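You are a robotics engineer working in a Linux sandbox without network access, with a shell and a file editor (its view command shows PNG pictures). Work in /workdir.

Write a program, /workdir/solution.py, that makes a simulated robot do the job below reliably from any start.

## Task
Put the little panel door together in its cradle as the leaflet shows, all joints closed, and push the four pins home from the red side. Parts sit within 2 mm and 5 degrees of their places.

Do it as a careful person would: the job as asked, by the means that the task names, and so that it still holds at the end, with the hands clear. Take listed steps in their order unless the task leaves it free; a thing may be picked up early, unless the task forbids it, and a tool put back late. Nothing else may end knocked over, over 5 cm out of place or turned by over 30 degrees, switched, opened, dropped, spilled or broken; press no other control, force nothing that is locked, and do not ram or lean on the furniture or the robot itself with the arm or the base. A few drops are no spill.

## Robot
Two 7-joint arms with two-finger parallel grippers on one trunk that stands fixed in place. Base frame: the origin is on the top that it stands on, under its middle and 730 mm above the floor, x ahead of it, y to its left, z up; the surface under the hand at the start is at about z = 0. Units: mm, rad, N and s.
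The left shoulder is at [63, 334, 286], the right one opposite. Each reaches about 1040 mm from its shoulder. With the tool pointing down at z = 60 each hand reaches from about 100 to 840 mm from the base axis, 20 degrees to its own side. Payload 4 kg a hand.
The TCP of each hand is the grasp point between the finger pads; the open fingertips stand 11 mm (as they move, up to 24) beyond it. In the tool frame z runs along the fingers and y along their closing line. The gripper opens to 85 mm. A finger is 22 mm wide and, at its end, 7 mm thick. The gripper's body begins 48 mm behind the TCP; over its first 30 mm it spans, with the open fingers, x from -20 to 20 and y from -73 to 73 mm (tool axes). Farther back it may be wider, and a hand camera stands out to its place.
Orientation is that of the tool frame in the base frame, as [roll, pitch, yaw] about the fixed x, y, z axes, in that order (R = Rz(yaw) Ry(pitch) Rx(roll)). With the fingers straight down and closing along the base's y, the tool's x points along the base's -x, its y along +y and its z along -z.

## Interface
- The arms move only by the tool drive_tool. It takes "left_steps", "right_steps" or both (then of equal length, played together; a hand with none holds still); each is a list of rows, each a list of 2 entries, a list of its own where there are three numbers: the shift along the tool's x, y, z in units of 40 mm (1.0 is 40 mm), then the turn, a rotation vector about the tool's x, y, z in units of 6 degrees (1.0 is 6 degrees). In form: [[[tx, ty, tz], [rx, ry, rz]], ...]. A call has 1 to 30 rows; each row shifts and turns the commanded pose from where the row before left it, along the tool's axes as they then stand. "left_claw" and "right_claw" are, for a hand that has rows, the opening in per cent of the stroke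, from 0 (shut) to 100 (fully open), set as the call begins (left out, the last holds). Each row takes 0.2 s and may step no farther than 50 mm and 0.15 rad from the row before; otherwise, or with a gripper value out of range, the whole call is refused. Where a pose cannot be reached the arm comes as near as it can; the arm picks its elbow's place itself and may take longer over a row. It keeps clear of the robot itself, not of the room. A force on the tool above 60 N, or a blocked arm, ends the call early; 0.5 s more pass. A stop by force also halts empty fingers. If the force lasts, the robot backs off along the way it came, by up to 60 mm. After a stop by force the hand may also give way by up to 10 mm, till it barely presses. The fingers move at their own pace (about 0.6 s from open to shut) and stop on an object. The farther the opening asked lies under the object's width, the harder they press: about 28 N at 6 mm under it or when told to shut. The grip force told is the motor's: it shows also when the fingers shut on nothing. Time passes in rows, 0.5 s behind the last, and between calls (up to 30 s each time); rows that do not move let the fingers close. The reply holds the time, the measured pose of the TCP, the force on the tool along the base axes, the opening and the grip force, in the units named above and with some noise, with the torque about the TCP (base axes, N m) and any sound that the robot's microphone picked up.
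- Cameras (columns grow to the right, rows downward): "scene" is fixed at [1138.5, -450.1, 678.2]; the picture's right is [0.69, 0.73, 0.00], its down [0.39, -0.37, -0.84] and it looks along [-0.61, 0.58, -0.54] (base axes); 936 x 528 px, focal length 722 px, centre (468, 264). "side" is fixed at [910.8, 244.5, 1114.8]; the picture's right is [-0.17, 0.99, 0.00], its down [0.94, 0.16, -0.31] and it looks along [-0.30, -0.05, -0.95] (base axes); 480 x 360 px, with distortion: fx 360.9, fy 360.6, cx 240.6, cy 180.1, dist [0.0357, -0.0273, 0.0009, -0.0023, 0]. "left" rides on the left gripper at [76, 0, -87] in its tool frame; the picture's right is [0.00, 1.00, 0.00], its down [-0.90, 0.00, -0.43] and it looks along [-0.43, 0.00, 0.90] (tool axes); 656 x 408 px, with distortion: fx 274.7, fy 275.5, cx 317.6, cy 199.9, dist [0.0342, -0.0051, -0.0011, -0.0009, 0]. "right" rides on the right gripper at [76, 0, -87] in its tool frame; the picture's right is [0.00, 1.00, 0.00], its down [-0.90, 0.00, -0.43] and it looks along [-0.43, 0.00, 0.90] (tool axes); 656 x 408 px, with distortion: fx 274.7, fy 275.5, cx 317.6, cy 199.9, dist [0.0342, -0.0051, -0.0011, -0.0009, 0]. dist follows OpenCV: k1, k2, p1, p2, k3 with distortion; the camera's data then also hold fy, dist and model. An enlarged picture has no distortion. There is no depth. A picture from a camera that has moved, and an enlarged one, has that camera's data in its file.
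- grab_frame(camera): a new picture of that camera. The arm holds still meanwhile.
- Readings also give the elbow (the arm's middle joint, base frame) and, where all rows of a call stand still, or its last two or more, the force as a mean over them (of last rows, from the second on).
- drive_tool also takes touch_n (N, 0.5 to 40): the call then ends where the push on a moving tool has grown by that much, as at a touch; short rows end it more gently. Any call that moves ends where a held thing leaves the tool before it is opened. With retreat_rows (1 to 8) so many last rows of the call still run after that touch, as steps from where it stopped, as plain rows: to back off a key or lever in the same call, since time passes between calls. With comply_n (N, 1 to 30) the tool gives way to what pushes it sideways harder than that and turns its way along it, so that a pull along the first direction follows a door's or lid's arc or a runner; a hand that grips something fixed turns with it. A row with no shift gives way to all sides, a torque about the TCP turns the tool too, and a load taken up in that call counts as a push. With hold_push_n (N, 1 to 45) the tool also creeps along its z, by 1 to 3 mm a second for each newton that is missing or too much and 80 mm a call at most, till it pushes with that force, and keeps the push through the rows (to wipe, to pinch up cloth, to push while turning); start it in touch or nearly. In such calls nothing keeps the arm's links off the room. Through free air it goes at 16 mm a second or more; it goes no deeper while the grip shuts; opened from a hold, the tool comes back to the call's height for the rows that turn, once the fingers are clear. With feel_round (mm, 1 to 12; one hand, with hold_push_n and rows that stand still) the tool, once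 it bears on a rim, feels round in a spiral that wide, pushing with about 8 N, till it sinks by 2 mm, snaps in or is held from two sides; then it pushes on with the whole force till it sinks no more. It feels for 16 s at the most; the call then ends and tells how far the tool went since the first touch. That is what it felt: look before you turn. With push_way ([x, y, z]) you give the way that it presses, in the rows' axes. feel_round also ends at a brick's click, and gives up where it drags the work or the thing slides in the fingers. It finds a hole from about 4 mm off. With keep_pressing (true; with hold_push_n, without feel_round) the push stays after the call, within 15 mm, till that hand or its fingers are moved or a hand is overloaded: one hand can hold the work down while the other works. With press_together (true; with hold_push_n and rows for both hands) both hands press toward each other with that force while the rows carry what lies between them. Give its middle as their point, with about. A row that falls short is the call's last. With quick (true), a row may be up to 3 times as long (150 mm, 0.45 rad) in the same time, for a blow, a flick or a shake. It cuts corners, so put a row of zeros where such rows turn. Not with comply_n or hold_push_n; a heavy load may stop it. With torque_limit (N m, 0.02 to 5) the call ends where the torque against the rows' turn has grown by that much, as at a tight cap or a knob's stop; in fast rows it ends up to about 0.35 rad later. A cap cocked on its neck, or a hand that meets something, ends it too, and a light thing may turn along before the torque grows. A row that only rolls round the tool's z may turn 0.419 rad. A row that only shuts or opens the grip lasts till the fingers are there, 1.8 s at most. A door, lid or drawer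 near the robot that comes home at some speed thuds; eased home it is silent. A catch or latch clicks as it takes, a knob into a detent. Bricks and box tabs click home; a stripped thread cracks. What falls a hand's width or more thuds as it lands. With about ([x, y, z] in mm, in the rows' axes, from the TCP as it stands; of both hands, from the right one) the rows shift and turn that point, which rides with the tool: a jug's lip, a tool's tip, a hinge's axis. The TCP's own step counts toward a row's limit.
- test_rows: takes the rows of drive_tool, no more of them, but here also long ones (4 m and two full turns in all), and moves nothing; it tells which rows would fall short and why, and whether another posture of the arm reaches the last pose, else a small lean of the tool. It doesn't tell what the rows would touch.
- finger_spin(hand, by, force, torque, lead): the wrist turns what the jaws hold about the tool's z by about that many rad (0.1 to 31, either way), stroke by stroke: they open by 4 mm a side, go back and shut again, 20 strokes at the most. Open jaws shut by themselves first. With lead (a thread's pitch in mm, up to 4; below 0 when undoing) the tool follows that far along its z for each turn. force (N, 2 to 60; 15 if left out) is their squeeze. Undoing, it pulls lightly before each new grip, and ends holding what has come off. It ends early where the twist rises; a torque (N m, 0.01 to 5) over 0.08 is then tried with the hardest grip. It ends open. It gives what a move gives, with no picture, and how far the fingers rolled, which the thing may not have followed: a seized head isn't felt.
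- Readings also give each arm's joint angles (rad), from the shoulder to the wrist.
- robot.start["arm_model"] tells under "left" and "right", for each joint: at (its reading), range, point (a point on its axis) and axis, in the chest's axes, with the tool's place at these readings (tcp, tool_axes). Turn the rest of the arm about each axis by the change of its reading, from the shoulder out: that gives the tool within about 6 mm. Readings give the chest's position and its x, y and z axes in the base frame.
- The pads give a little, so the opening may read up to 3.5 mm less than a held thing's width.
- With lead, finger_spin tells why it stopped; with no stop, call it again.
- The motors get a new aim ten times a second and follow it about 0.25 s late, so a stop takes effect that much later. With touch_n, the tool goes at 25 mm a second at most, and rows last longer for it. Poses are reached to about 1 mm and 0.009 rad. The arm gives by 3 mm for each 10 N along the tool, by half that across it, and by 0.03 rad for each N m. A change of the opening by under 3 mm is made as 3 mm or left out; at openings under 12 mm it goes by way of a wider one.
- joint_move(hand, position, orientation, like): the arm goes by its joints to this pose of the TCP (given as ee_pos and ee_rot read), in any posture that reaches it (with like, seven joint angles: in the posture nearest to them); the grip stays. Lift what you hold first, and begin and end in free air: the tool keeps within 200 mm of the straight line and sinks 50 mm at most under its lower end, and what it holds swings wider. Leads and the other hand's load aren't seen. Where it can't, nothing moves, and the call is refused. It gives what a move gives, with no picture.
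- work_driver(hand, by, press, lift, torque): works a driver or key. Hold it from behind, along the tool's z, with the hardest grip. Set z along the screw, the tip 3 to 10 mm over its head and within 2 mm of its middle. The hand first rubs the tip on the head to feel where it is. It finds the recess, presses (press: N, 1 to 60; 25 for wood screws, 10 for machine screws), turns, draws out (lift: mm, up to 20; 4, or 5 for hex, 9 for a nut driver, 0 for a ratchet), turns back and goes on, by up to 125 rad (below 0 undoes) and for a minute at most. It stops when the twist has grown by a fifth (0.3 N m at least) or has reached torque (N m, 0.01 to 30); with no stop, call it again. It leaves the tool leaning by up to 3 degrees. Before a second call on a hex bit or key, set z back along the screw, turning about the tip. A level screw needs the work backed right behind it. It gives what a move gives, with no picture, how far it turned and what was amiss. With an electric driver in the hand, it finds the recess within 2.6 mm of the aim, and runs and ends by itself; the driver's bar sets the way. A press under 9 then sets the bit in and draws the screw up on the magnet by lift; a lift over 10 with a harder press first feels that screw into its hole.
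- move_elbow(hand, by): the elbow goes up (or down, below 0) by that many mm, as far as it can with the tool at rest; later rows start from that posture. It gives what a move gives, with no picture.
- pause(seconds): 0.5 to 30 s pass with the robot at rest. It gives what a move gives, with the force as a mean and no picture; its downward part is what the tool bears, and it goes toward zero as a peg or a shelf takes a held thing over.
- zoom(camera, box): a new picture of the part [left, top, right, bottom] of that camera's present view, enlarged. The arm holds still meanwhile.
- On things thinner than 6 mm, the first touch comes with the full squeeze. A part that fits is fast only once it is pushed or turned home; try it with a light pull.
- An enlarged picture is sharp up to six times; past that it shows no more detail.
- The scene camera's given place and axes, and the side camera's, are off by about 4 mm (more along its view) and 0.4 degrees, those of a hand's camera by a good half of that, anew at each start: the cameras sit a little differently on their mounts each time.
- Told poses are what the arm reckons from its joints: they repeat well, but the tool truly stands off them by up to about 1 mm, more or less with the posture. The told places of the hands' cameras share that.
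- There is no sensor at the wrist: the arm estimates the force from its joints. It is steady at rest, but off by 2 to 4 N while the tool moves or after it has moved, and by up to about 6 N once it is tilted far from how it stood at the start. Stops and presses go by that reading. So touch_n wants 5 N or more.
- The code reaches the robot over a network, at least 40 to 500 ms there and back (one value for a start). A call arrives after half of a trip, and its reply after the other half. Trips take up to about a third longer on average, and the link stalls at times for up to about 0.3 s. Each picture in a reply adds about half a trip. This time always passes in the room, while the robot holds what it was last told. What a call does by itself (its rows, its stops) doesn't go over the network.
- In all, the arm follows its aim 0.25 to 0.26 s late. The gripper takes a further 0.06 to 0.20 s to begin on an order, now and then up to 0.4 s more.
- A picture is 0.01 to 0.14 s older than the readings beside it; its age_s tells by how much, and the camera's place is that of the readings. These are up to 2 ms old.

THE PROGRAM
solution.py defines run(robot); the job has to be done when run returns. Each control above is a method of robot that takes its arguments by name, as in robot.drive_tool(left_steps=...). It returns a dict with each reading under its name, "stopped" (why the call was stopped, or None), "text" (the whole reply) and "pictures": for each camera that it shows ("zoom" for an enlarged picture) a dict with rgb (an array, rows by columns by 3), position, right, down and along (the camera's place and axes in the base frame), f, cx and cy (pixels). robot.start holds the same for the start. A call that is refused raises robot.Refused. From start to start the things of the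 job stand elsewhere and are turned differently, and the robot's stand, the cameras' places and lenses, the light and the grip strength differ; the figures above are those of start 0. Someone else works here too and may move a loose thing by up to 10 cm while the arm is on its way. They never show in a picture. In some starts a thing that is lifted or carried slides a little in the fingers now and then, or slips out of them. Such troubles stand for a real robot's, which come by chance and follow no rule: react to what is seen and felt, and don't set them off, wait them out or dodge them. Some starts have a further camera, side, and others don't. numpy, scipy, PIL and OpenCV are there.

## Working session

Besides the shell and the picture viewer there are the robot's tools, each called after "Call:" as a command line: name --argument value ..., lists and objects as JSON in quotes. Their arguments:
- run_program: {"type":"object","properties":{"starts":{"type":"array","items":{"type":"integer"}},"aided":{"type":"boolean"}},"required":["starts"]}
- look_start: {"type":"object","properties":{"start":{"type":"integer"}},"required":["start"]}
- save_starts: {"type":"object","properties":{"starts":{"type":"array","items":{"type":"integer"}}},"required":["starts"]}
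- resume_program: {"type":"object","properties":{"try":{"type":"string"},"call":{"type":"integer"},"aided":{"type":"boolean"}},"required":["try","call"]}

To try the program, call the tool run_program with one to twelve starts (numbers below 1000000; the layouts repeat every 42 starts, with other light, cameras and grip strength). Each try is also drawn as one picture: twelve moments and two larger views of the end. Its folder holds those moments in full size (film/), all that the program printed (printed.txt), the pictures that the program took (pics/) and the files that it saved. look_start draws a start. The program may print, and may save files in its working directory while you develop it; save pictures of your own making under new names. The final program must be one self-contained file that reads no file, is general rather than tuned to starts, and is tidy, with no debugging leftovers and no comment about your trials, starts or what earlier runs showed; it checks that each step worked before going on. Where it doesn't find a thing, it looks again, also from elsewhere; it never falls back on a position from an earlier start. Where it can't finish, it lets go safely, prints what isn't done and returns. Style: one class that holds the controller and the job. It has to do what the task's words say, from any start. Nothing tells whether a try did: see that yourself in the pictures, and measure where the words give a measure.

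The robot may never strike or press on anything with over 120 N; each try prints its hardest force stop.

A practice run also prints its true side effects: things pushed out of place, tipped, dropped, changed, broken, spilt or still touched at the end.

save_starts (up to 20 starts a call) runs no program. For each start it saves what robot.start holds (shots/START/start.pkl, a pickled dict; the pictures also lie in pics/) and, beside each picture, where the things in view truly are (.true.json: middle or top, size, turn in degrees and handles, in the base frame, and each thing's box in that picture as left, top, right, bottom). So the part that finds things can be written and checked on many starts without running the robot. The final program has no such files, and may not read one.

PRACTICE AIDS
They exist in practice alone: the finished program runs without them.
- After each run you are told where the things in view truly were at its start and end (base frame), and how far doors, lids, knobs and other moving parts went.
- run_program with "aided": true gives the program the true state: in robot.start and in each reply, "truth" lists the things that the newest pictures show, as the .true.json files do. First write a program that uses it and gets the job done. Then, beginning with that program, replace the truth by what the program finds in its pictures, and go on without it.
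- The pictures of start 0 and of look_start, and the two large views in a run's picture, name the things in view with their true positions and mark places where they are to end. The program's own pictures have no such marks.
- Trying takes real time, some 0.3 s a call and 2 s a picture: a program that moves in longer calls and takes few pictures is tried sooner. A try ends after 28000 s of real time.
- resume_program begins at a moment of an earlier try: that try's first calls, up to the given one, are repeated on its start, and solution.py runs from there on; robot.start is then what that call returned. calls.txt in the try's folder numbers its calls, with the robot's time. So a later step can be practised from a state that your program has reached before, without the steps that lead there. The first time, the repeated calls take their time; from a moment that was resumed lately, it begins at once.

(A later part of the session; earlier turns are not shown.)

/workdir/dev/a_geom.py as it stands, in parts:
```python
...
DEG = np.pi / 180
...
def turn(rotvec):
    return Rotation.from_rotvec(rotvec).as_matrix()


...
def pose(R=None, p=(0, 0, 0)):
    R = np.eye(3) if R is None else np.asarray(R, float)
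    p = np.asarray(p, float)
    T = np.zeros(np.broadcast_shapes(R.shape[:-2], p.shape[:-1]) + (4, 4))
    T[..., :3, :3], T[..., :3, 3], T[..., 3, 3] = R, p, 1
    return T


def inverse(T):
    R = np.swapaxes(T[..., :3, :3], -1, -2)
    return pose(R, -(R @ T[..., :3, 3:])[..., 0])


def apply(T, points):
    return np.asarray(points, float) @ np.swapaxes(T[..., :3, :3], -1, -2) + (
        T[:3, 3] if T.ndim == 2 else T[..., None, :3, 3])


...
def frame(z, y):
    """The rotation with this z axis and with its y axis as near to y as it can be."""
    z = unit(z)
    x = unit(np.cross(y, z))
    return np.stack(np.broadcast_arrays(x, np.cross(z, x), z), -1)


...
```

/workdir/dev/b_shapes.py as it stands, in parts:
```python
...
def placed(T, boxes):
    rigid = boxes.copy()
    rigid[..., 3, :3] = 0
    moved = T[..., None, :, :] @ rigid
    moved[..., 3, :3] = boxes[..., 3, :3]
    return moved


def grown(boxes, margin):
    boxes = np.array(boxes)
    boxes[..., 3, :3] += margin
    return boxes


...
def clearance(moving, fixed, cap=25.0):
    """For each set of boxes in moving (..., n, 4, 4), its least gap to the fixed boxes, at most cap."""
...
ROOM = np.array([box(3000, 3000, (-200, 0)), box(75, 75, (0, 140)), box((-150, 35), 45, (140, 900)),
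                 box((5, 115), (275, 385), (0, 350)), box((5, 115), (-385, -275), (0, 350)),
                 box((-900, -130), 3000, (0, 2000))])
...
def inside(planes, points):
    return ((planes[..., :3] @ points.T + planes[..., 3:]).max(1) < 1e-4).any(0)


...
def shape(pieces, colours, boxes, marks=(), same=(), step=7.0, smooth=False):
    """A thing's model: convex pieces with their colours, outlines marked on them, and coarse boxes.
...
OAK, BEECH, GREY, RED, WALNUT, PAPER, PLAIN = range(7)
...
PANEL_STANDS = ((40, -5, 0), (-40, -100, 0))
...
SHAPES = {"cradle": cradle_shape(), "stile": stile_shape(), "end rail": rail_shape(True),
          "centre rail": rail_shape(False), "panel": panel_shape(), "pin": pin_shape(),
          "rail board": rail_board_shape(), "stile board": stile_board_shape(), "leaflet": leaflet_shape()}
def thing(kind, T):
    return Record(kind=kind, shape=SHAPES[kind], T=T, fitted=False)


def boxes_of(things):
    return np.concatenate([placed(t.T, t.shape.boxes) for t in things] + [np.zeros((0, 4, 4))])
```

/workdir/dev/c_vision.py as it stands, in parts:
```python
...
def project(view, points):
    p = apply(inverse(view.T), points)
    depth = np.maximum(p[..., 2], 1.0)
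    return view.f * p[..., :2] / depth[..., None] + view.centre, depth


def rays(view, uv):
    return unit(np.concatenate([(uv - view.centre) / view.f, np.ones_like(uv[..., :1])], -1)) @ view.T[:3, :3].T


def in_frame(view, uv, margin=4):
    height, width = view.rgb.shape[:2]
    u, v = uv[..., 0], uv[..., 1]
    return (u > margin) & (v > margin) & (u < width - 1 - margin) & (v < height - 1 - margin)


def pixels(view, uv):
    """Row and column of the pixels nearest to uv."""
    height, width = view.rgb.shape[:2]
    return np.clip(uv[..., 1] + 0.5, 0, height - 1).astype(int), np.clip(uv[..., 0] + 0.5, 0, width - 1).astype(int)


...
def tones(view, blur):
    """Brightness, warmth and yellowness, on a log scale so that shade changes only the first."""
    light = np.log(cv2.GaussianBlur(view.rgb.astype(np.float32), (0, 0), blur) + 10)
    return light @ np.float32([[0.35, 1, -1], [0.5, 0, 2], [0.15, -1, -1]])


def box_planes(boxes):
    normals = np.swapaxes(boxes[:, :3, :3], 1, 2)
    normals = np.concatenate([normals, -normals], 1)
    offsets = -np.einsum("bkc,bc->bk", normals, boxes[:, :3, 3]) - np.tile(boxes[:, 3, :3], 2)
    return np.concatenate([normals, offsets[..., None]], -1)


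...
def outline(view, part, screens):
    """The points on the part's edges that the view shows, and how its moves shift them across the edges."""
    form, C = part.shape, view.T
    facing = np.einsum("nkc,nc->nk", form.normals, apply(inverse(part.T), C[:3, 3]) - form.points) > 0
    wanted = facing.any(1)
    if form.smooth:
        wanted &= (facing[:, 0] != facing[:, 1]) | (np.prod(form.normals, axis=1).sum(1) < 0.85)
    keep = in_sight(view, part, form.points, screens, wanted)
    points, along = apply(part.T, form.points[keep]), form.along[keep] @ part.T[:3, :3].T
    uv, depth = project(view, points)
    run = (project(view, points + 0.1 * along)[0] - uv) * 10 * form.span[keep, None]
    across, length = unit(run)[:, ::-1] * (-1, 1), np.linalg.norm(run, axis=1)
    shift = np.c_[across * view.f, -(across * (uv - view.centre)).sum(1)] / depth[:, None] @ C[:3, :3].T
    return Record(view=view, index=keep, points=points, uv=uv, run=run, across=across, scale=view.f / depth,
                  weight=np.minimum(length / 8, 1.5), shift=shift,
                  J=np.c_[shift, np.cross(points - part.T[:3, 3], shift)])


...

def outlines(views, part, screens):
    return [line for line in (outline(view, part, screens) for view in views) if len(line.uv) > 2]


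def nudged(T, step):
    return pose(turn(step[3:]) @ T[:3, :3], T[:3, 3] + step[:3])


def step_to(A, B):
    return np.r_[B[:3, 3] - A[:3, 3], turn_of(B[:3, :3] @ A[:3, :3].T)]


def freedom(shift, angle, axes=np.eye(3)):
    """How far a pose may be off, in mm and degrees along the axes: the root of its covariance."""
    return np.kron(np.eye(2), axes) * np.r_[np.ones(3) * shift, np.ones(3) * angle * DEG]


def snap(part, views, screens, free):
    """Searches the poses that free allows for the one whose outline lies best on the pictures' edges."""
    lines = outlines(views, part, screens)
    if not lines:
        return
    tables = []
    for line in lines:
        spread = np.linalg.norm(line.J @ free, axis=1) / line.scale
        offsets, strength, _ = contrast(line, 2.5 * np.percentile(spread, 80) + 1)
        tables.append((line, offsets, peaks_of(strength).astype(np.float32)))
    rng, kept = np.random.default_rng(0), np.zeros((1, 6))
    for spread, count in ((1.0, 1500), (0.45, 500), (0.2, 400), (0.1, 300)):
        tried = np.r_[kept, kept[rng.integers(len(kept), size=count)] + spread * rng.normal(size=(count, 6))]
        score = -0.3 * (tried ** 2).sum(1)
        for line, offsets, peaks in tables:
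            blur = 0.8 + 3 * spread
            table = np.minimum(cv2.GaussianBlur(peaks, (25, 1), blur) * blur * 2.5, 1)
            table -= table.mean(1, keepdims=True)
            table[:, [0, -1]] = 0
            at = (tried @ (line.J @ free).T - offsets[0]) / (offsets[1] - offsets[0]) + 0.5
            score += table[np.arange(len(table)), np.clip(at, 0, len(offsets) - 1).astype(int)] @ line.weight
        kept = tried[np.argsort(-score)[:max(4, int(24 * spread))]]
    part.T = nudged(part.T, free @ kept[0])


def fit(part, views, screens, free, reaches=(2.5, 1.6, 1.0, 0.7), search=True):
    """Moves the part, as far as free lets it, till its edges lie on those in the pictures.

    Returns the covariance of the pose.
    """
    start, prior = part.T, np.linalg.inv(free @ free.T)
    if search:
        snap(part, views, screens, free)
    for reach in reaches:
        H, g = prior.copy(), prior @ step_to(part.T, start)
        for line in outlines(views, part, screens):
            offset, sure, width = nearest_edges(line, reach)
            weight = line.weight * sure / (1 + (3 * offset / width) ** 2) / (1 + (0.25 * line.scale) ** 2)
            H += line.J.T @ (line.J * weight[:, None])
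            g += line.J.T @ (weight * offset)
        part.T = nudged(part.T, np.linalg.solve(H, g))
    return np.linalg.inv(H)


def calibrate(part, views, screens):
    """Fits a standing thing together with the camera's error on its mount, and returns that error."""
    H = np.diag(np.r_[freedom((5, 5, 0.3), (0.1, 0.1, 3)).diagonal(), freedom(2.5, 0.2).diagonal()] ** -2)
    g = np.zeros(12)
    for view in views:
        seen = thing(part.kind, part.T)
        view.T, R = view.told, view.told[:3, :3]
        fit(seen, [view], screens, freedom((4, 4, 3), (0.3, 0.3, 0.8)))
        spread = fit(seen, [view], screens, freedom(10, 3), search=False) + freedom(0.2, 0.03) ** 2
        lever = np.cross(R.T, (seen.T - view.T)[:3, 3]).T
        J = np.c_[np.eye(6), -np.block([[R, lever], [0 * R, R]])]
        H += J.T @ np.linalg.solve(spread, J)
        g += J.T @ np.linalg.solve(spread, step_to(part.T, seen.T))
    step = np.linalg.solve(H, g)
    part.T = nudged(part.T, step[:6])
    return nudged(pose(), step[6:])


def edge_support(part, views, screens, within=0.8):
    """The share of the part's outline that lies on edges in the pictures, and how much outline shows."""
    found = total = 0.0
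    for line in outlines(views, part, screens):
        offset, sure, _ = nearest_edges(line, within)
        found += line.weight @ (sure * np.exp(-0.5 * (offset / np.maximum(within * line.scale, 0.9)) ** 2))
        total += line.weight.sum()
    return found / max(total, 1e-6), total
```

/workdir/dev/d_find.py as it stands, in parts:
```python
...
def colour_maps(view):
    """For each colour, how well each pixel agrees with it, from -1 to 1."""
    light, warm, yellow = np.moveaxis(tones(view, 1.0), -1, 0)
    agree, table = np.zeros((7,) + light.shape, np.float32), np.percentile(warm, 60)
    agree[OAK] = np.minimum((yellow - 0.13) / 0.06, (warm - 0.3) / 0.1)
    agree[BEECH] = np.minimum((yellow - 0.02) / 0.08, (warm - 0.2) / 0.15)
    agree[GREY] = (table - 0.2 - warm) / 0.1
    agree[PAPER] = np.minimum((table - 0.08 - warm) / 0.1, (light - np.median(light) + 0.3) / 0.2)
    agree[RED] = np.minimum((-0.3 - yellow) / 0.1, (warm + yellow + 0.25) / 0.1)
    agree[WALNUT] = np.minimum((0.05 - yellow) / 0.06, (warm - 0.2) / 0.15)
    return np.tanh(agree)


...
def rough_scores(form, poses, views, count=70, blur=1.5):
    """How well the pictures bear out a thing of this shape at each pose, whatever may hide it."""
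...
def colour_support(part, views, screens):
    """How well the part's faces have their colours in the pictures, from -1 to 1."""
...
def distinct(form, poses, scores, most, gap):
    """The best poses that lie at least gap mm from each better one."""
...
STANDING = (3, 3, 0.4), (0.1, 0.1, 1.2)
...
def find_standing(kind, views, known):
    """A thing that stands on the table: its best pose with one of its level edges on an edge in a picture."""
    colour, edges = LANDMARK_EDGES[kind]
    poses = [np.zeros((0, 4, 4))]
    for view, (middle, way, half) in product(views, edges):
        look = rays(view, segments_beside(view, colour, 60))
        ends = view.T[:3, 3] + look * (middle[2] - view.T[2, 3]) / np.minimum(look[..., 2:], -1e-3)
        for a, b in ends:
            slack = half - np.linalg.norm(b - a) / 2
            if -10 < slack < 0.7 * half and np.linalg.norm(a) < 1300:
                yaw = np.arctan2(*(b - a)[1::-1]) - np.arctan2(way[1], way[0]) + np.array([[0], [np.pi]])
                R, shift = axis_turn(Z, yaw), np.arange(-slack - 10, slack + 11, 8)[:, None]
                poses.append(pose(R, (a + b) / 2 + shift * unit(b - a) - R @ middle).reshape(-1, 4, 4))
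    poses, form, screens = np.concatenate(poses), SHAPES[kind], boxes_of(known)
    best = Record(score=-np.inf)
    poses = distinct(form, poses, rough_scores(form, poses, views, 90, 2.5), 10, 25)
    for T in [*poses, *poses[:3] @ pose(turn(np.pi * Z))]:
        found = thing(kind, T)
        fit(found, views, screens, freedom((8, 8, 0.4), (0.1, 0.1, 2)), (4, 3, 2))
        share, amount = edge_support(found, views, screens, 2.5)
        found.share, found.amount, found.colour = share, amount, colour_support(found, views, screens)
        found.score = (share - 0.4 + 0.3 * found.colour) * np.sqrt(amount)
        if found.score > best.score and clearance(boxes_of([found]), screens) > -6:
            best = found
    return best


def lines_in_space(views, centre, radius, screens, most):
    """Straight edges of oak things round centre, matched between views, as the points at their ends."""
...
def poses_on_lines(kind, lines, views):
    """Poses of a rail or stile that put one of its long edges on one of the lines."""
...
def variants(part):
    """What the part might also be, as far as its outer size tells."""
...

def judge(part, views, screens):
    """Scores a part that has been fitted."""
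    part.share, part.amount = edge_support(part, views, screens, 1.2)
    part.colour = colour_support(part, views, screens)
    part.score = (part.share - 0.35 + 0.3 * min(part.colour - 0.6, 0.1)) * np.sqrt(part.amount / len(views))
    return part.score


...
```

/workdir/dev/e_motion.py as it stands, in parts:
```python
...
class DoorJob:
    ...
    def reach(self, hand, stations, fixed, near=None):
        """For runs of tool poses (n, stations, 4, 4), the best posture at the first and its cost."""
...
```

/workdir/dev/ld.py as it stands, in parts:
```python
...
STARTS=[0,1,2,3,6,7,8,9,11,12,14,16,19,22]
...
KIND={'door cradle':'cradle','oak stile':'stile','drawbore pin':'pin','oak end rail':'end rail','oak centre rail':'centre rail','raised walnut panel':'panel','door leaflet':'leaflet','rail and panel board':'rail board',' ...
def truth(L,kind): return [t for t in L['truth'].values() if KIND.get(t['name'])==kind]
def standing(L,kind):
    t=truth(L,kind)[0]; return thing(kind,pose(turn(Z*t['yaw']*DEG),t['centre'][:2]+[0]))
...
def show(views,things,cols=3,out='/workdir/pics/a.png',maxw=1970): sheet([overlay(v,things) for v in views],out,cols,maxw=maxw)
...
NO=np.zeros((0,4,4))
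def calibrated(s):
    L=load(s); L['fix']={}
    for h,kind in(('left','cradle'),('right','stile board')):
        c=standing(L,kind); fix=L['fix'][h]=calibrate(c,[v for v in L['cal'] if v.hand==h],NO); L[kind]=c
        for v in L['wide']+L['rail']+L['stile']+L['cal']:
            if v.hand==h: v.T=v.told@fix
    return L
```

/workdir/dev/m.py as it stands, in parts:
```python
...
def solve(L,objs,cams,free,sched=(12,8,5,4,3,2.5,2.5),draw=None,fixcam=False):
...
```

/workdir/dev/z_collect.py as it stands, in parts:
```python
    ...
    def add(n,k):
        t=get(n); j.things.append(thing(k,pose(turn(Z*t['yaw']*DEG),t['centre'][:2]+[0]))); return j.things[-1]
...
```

View /workdir/pics/b.png

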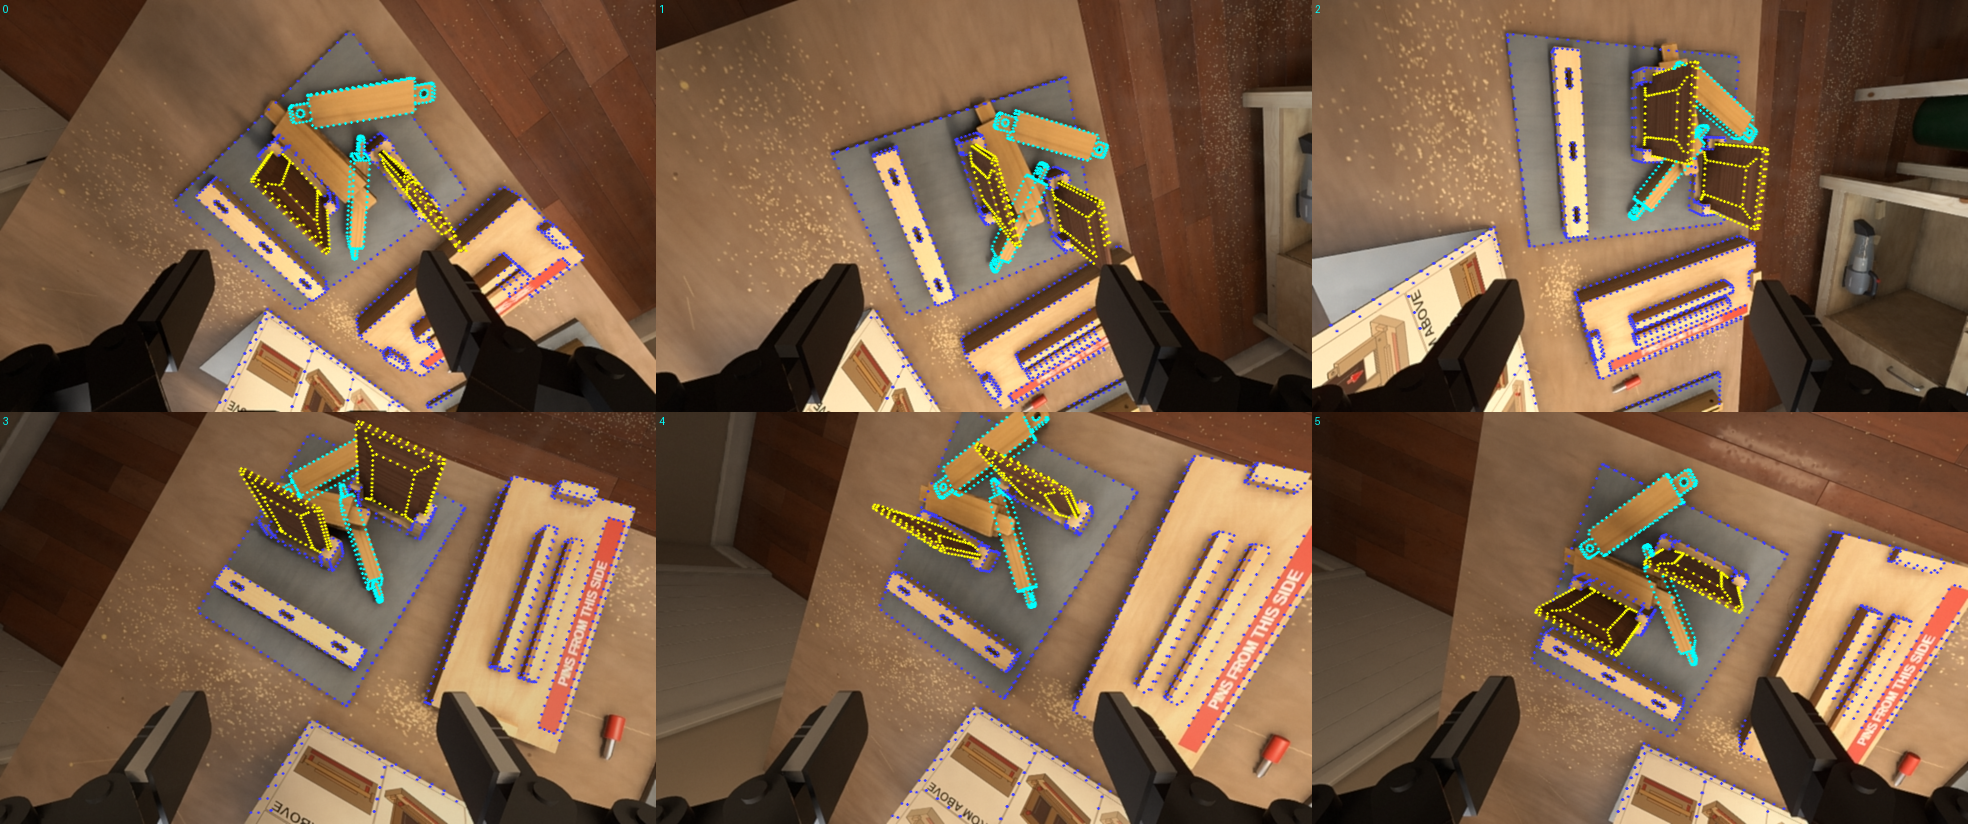

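View /workdir/pics/a.png

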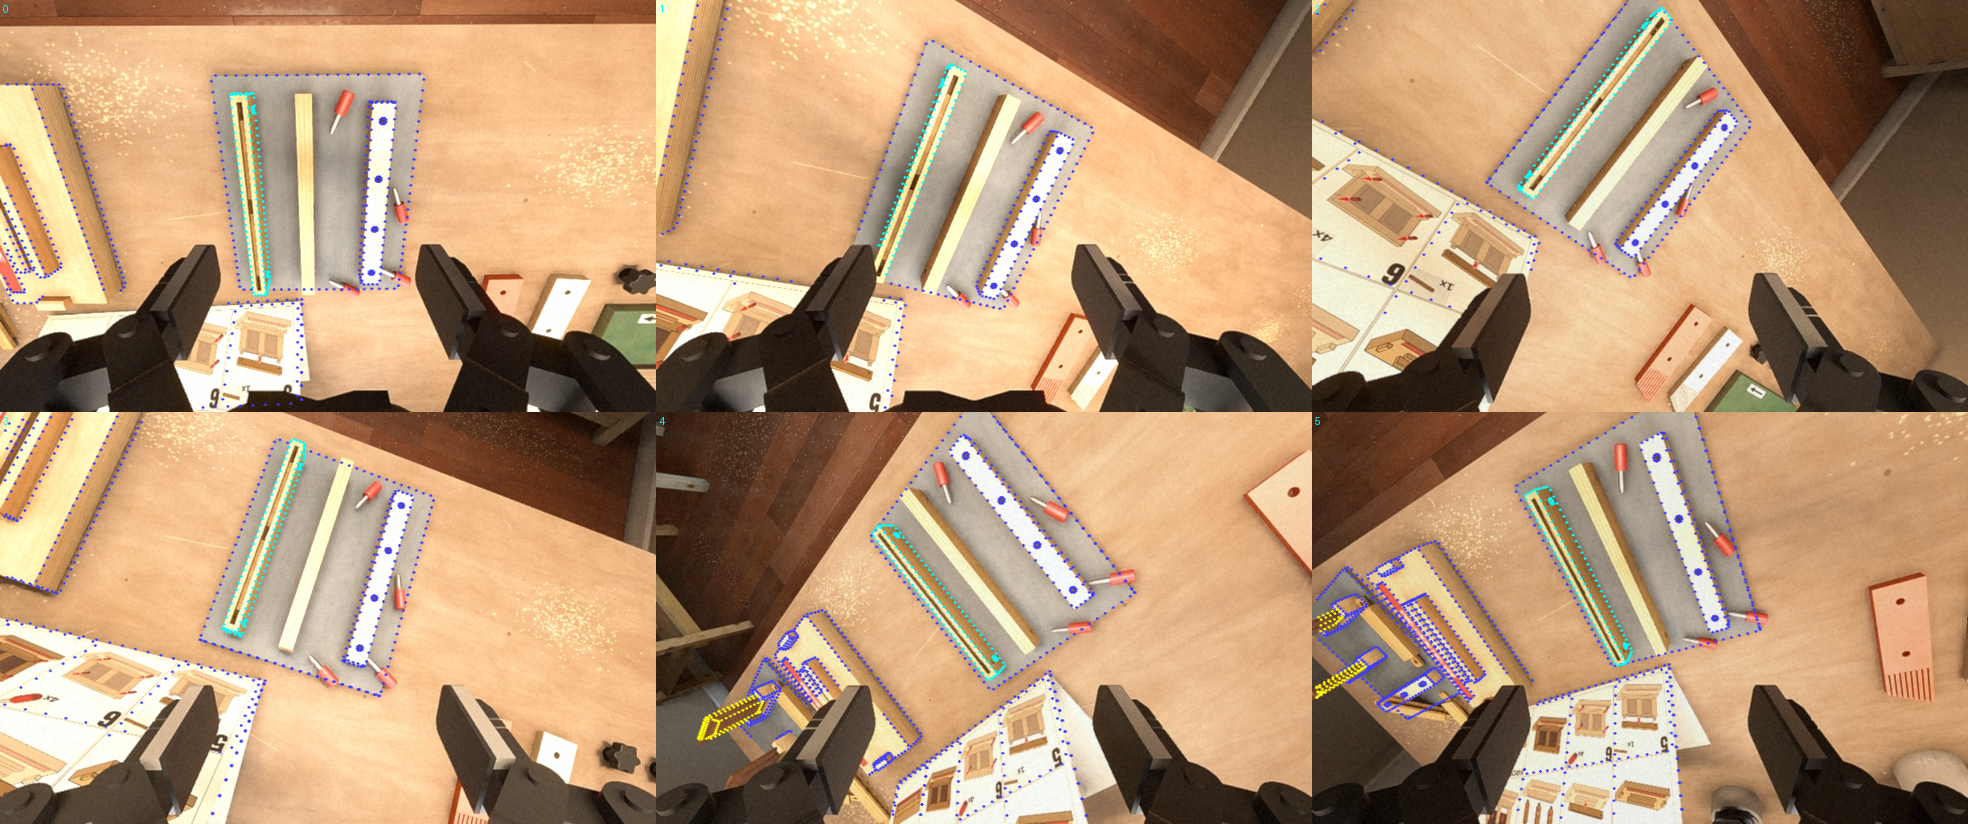

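```bash
cd /workdir && python3 - <<'EOF'
s=open('dev/c_vision.py').read()
# outlines and fits work on rigid groups of parts
a=s.index('def outlines'); b=s.index('def nudged')
s=s[:a]+'''def outlines(views, parts, screens):
    """The outlines of parts that move as one, about the middle of the first."""
    lines = [outline(view, part, np.concatenate([screens, boxes_of([p for p in parts if p is not part])]))
             for view, part in product(views, parts)]
    for line in lines:
        line.J = np.c_[line.shift, np.cross(line.points - parts[0].T[:3, 3], line.shift)]
    return [line for line in lines if len(line.uv) > 2]


def nudge(parts, step):
    change = nudged(parts[0].T, step) @ inverse(parts[0].T)
    for part in parts:
        part.T = change @ part.T


'''+s[b:]
s=s.replace('''shift=shift,
                  J=np.c_[shift, np.cross(points - part.T[:3, 3], shift)])''','shift=shift)')
s=s.replace("def snap(part, views","def snap(parts, views").replace("    lines = outlines(views, part, screens)\n","    lines = outlines(views, parts, screens)\n").replace("    part.T = nudged(part.T, free @ kept[0])","    nudge(parts, free @ kept[0])")
s=s.replace("def fit(part, views","def fit(parts, views").replace("Moves the part, as far as free lets it, till its edges","Moves the parts as one, as far as free lets them, till their edges").replace("start, prior = part.T, np.linalg","start, prior = parts[0].T, np.linalg").replace("snap(part, views, screens, free)\n","snap(parts, views, screens, free)\n").replace("prior @ step_to(part.T, start)\n        for line in outlines(views, part, screens)","prior @ step_to(parts[0].T, start)\n        for line in outlines(views, parts, screens)").replace("        part.T = nudged(part.T, np.linalg.solve(H, g))\n    return np.linalg.inv(H)","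        nudge(parts, np.linalg.solve(H, g))\n    return np.linalg.inv(H)")
s=s.replace("fit(seen, [view]","fit([seen], [view]")
s=s.replace("def edge_support(part, views","def edge_support(parts, views").replace("    found = total = 0.0\n    for line in outlines(views, part, screens)","    found = total = 0.0\n    for line in outlines(views, parts, screens)").replace("of the part's outline that","of the parts' outline that")
open('dev/c_vision.py','w').write(s)
s=open('dev/d_find.py').read()
s=s.replace("fit(found,","fit([found],").replace("edge_support(found,","edge_support([found],").replace("edge_support(part,","edge_support([part],")
s=s.replace("    agree[BEECH]","    agree[OAK] = np.where(view.rgb[..., 1] > 215, np.maximum(agree[OAK], (yellow - 0.02) / 0.06), agree[OAK])\n    agree[BEECH]")
a=s.index('def judge')
s=s[:a]+'''def judge(part, views, screens, within=1.2):
    """Scores a part that has been fitted: the edges that it explains, less those that it lacks."""
    part.share, part.amount = edge_support([part], views, screens, within)
    part.colour = colour_support(part, views, screens)
    part.score = (part.share - 0.42 + 0.25 * min(part.colour - 0.4, 0.1)) * part.amount
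    return part.score


def loose(part, shift, reach):
    """The freedom to shift by that much and to turn till the part's far points have moved by reach."""
    size = np.abs(part.shape.corners).max(0)
    return freedom(shift, np.minimum(reach / DEG / np.hypot(size[[1, 2, 0]], size[[2, 0, 1]]), 8), part.T[:3, :3])


def best_variant(part, views, screens):
    """Makes the part its likeliest variant, and notes by how much that beats the next."""
    options = variants(part)
    for option in options:
        fit([option], views, screens, loose(option, 1.5, 1.5), (1.5, 1.0))
        judge(option, views, screens)
    options.sort(key=lambda option: -option.score)
    vars(part).update(vars(options[0]), lead=options[0].score - options[1].score if options[1:] else np.inf)


def find_bars(kind, count, views, known, centre, radius):
    """Up to count rails or stiles, lying any way, that are not among the known things."""
    found, form = [], SHAPES[kind]
    for _ in range(count + 1):
        screens = np.concatenate([ROOM[:1], boxes_of(known + found)])
        poses = poses_on_lines(kind, lines_in_space(views, centre, radius, screens[1:], 70), views)
        poses = poses[clearance(placed(poses, form.boxes), screens, 1) > -7]
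        tried = [thing(kind, T) for T in distinct(form, poses, rough_scores(form, poses, views), 16, 12)]
        for part in tried:
            fit([part], views, screens, loose(part, 3, 3), (2, 1.3))
            judge(part, views, screens)
        before = len(found)
        for part in sorted(tried, key=lambda part: -part.score):
            screens = np.concatenate([ROOM[:1], boxes_of(known + found)])
            if len(found) == count or part.share < 0.42 or clearance(boxes_of([part]), screens) < -6:
                continue
            for shift in (5, 2):
                fit([part], views, screens, loose(part, shift, shift), (2, 1.3))
                best_variant(part, views, screens)
            if (part.share > (0.55 if len(found) == before else 0.68) and part.share + 0.4 * part.colour > 0.72
                    and part.amount > 50 and clearance(boxes_of([part]), screens) > -3.5):
                found.append(part)
        if len(found) in (before, count):
            break
    return found


@cached
def red_spots(view):
    """The middles and areas, in pixels, of the view's red patches."""
    light, warm, yellow = np.moveaxis(tones(view, 1.0), -1, 0)
    red = (warm - yellow) / 2
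    mask = np.uint8((yellow < np.median(yellow) - 0.25) & (red > 0.4) & (yellow < -0.4 * red))
    _, _, stats, middles = cv2.connectedComponentsWithStats(cv2.morphologyEx(mask, cv2.MORPH_OPEN, np.ones((3, 3))))
    return middles[1:], stats[1:, cv2.CC_STAT_AREA]


def find_pins(count, views, known):
    """Up to count pins, lying or standing, that are not among the known things."""
    form, heads = SHAPES["pin"], [np.zeros((0, 3))]
    for view, height in product(views, (7.5, 16.5, 38, 47)):
        middles, areas = red_spots(view)
        look = rays(view, middles)
        far = (height - view.T[2, 3]) / np.minimum(look[:, 2], -1e-3)
        size = areas * (far / view.f) ** 2 * np.abs(look @ view.T[:3, 2]) ** 3
        heads.append((view.T[:3, 3] + look * far[:, None])[(size > 70) & (size < 1100) & (far < 800)])
    heads, found = np.concatenate(heads), []
    fixed = np.concatenate([ROOM[1:], boxes_of(known)])
    heads = heads[~inside(box_planes(grown(fixed, 2)), heads)]
    votes = np.zeros(len(heads))
    for view in views:
        uv = project(view, heads)[0]
        votes += (colour_maps(view)[RED][pixels(view, uv)] + 0.5) * in_frame(view, uv)
    heads = heads[np.argsort(-votes)[:min(60, (votes > 0.5).sum())]]
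    yaw = np.arange(24) * 15 * DEG
    turns = np.concatenate([frame(turn(yaw[:, None] * Z) @ (np.cos(tip) * X + np.sin(tip) * Z), Z) for tip in (0, 0.3)]
                           + [[np.eye(3), turn(np.pi * X)]])
    poses = (pose(turns, heads[:, None]) @ pose(p=(0, 0, -12))).reshape(-1, 4, 4)
    for _ in range(count + 2):
        screens = np.concatenate([ROOM[:1], boxes_of(known + found)])
        poses = poses[clearance(placed(poses, form.boxes), screens, 1) > -5]
        if len(found) == count or not len(poses):
            break
        scores = rough_scores(form, poses, views, 60)
        near = np.linalg.norm(apply(poses, [12 * Z])[:, 0] - apply(poses[scores.argmax()], 12 * Z), axis=1) < 14
        tried = []
        for i in np.nonzero(near)[0][np.argsort(-scores[near])]:
            if len(tried) < 5 and all(poses[i, :3, 2] @ other.T[:3, 2] < 0.9 for other in tried):
                tried.append(thing("pin", poses[i]))
        for part, shift in product(tried, (3, 1.5)):
            fit([part], views, screens, loose(part, shift, shift), (2, 1.3))
            judge(part, views, screens)
        best, poses = max(tried, key=lambda part: part.score), poses[~near]
        if VERBOSE: print('   pin', best.T[:3, 3], best.T[:3,2], '%.2f %.0f %.2f' % (best.share, best.amount, best.colour))
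        if best.share > 0.45 and best.colour > 0.1 and clearance(boxes_of([best]), screens) > -3.5:
            found.append(best)
    return found
'''
s=s.replace("    agree[RED] = np.minimum((-0.3 - yellow) / 0.1, (warm + yellow + 0.25) / 0.1)","    agree[RED] = np.minimum((-0.2 - yellow) / 0.08, (-0.25 * warm - yellow) / 0.08)")
open('dev/d_find.py','w').write(s)
EOF
cat > dev/v6.py <<'EOF'
exec(open('/workdir/dev/ld.py').read())
VERBOSE=len(sys.argv)==3
def base(L):
    known=[L['cradle'],L['stile board'],standing(L,'leaflet'),standing(L,'rail board')]
    fit([known[3]],L['rail'],NO,freedom(*STANDING)); fit([known[2]],L['wide'][:3],NO,freedom(*STANDING))
    for at in PANEL_STANDS:
        p=thing('panel',known[3].T@pose(p=np.add(at,(0,0,78.5)))); fit([p],L['rail'],boxes_of(known),freedom((1,1,1),(2,1,1),p.T[:3,:3])); known.append(p)
    return known
for s in map(int,sys.argv[2:]) if sys.argv[2:] else STARTS:
    L=calibrated(s); known=base(L); out=[]; t0=time.time()
    if sys.argv[1]=='rail': vs=L['rail']; f=find_bars('end rail',3,vs,known,known[3].T[:3,3],400); tr=truth(L,'end rail')+truth(L,'centre rail')
    else: vs=L['stile']; f=find_bars('stile',2,vs,known,known[1].T[:3,3],400); f+=find_pins(4,vs,known+f); tr=truth(L,'stile')+truth(L,'pin')
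    for p in f:
        t=min(tr,key=lambda t:np.linalg.norm(p.T[:3,3]-t['centre'])); d=np.linalg.norm(p.T[:3,3]-t['centre'])
        out+=['|%s%s%.0f %.2f %.0f c%.1f'%('BAD ' if d>5 else '','KIND ' if KIND[t['name']]!=p.kind else '',d,p.share,p.amount,p.colour)+(' L%.0f'%p.lead if p.kind!='pin' else '')]
    print(s,len(f),*out,'%.0fs'%(time.time()-t0))
    pickle.dump([(t.kind,t.T) for t in (known if sys.argv[1]=='rail' else [])+f],open(f'/workdir/dev/found_{sys.argv[1]}_{s}.pkl','wb'))
    if VERBOSE: show(vs,known+f)
EOF
export OMP_NUM_THREADS=1; python3 dev/v6.py rail > /tmp/r.txt 2>&1 & python3 dev/v6.py stile; wait; cat /tmp/r.txt
```

```text
0 6 |2 0.83 947 c0.8 L187 |1 0.85 514 c0.7 L155 |1 0.73 110 c0.6 |1 0.70 99 c0.4 |1 0.71 94 c0.4 |1 0.72 102 c0.4 6s
1 6 |2 0.81 978 c0.7 L178 |2 0.81 487 c0.6 L139 |2 0.75 100 c0.6 |3 0.71 93 c0.4 |3 0.73 98 c0.6 |2 0.73 85 c0.8 5s
2 6 |0 0.81 949 c0.8 L190 |0 0.84 507 c0.8 L131 |2 0.74 102 c0.7 |1 0.72 98 c0.6 |2 0.75 102 c0.7 |1 0.73 99 c0.6 5s
3 6 |1 0.84 970 c0.7 L191 |1 0.87 483 c0.5 L140 |1 0.76 101 c0.7 |1 0.78 100 c0.7 |2 0.74 101 c0.7 |1 0.76 70 c0.4 6s
6 6 |1 0.78 971 c0.7 L184 |1 0.78 482 c0.5 L172 |1 0.73 99 c0.7 |1 0.77 86 c0.6 |1 0.77 89 c0.7 |1 0.70 77 c0.5 7s
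7 6 |1 0.84 961 c0.7 L186 |1 0.87 514 c0.7 L111 |1 0.77 83 c0.8 |1 0.76 79 c0.8 |1 0.76 105 c0.7 |1 0.79 102 c0.6 6s
8 6 |1 0.83 895 c0.8 L185 |1 0.86 514 c0.8 L117 |1 0.75 98 c0.7 |1 0.80 101 c0.6 |2 0.79 97 c0.6 |1 0.70 92 c0.5 5s
9 6 |1 0.77 971 c0.7 L172 |1 0.81 511 c0.6 L155 |1 0.76 94 c0.6 |2 0.76 82 c0.6 |1 0.71 79 c0.8 |1 0.70 67 c0.7 6s
11 6 |2 0.83 954 c0.8 L192 |1 0.88 488 c0.7 L116 |1 0.73 94 c0.5 |2 0.77 109 c0.6 |2 0.76 82 c0.9 |2 0.79 80 c0.8 6s
12 6 |1 0.80 949 c0.5 L168 |1 0.75 509 c0.5 L154 |1 0.73 98 c0.6 |1 0.76 95 c0.6 |1 0.77 95 c0.7 |1 0.72 71 c0.7 6s
14 6 |1 0.87 517 c0.6 L122 |1 0.76 556 c0.8 L2 |1 0.79 110 c0.7 |1 0.74 103 c0.7 |1 0.76 95 c0.7 |2 0.74 106 c0.5 5s
16 6 |2 0.86 961 c0.7 L203 |1 0.89 478 c0.6 L119 |2 0.77 98 c0.6 |1 0.74 106 c0.6 |2 0.75 101 c0.7 |1 0.81 93 c0.8 6s
19 6 |2 0.80 879 c0.8 L168 |2 0.82 479 c0.6 L161 |2 0.71 99 c0.6 |2 0.75 105 c0.6 |1 0.75 97 c0.6 |1 0.71 105 c0.7 6s
22 6 |1 0.80 969 c0.5 L178 |1 0.85 517 c0.4 L134 |2 0.74 105 c0.6 |1 0.73 102 c0.7 |2 0.72 95 c0.6 |1 0.54 86 c0.4 5s
0 3 |2 0.77 475 c0.9 L2 |KIND 2 0.76 464 c0.8 L5 |2 0.75 468 c0.8 L25 5s
1 3 |KIND 3 0.76 441 c0.7 L3 |3 0.75 447 c0.7 L0 |3 0.82 376 c0.8 L25 5s
2 3 |KIND 2 0.70 478 c0.8 L9 |1 0.71 461 c0.9 L21 |KIND 3 0.73 414 c0.8 L6 4s
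3 3 |2 0.72 505 c0.8 L11 |KIND 2 0.75 433 c0.9 L1 |1 0.76 444 c0.9 L19 4s
6 3 |1 0.84 445 c0.5 L3 |2 0.81 365 c0.4 L3 |1 0.82 396 c0.2 L17 4s
7 3 |2 0.81 518 c0.7 L11 |KIND 2 0.79 483 c0.6 L11 |KIND 2 0.78 469 c0.8 L2 4s
8 3 |KIND 1 0.77 499 c0.8 L2 |1 0.78 425 c0.7 L14 |1 0.80 483 c0.7 L34 4s
9 2 |2 0.72 435 c0.9 L9 |KIND 2 0.76 443 c0.7 L7 4s
11 3 |1 0.77 443 c0.8 L0 |0 0.81 392 c0.9 L11 |1 0.81 357 c0.7 L17 4s
12 3 |KIND 1 0.80 433 c0.7 L4 |1 0.80 421 c0.8 L22 |1 0.70 483 c0.7 L5 4s
14 3 |1 0.82 331 c0.8 L12 |1 0.74 431 c0.9 L8 |2 0.75 390 c0.9 L14 4s
16 3 |2 0.83 396 c0.3 L4 |KIND 2 0.82 367 c0.4 L5 |0 0.77 404 c0.5 L11 4s
19 3 |KIND 1 0.79 496 c0.8 L1 |1 0.86 396 c0.7 L10 |KIND 0 0.83 528 c0.6 L4 6s
22 3 |KIND 3 0.68 432 c0.9 L4 |1 0.62 344 c0.7 L49 |1 0.64 399 c0.9 L12 9s
```

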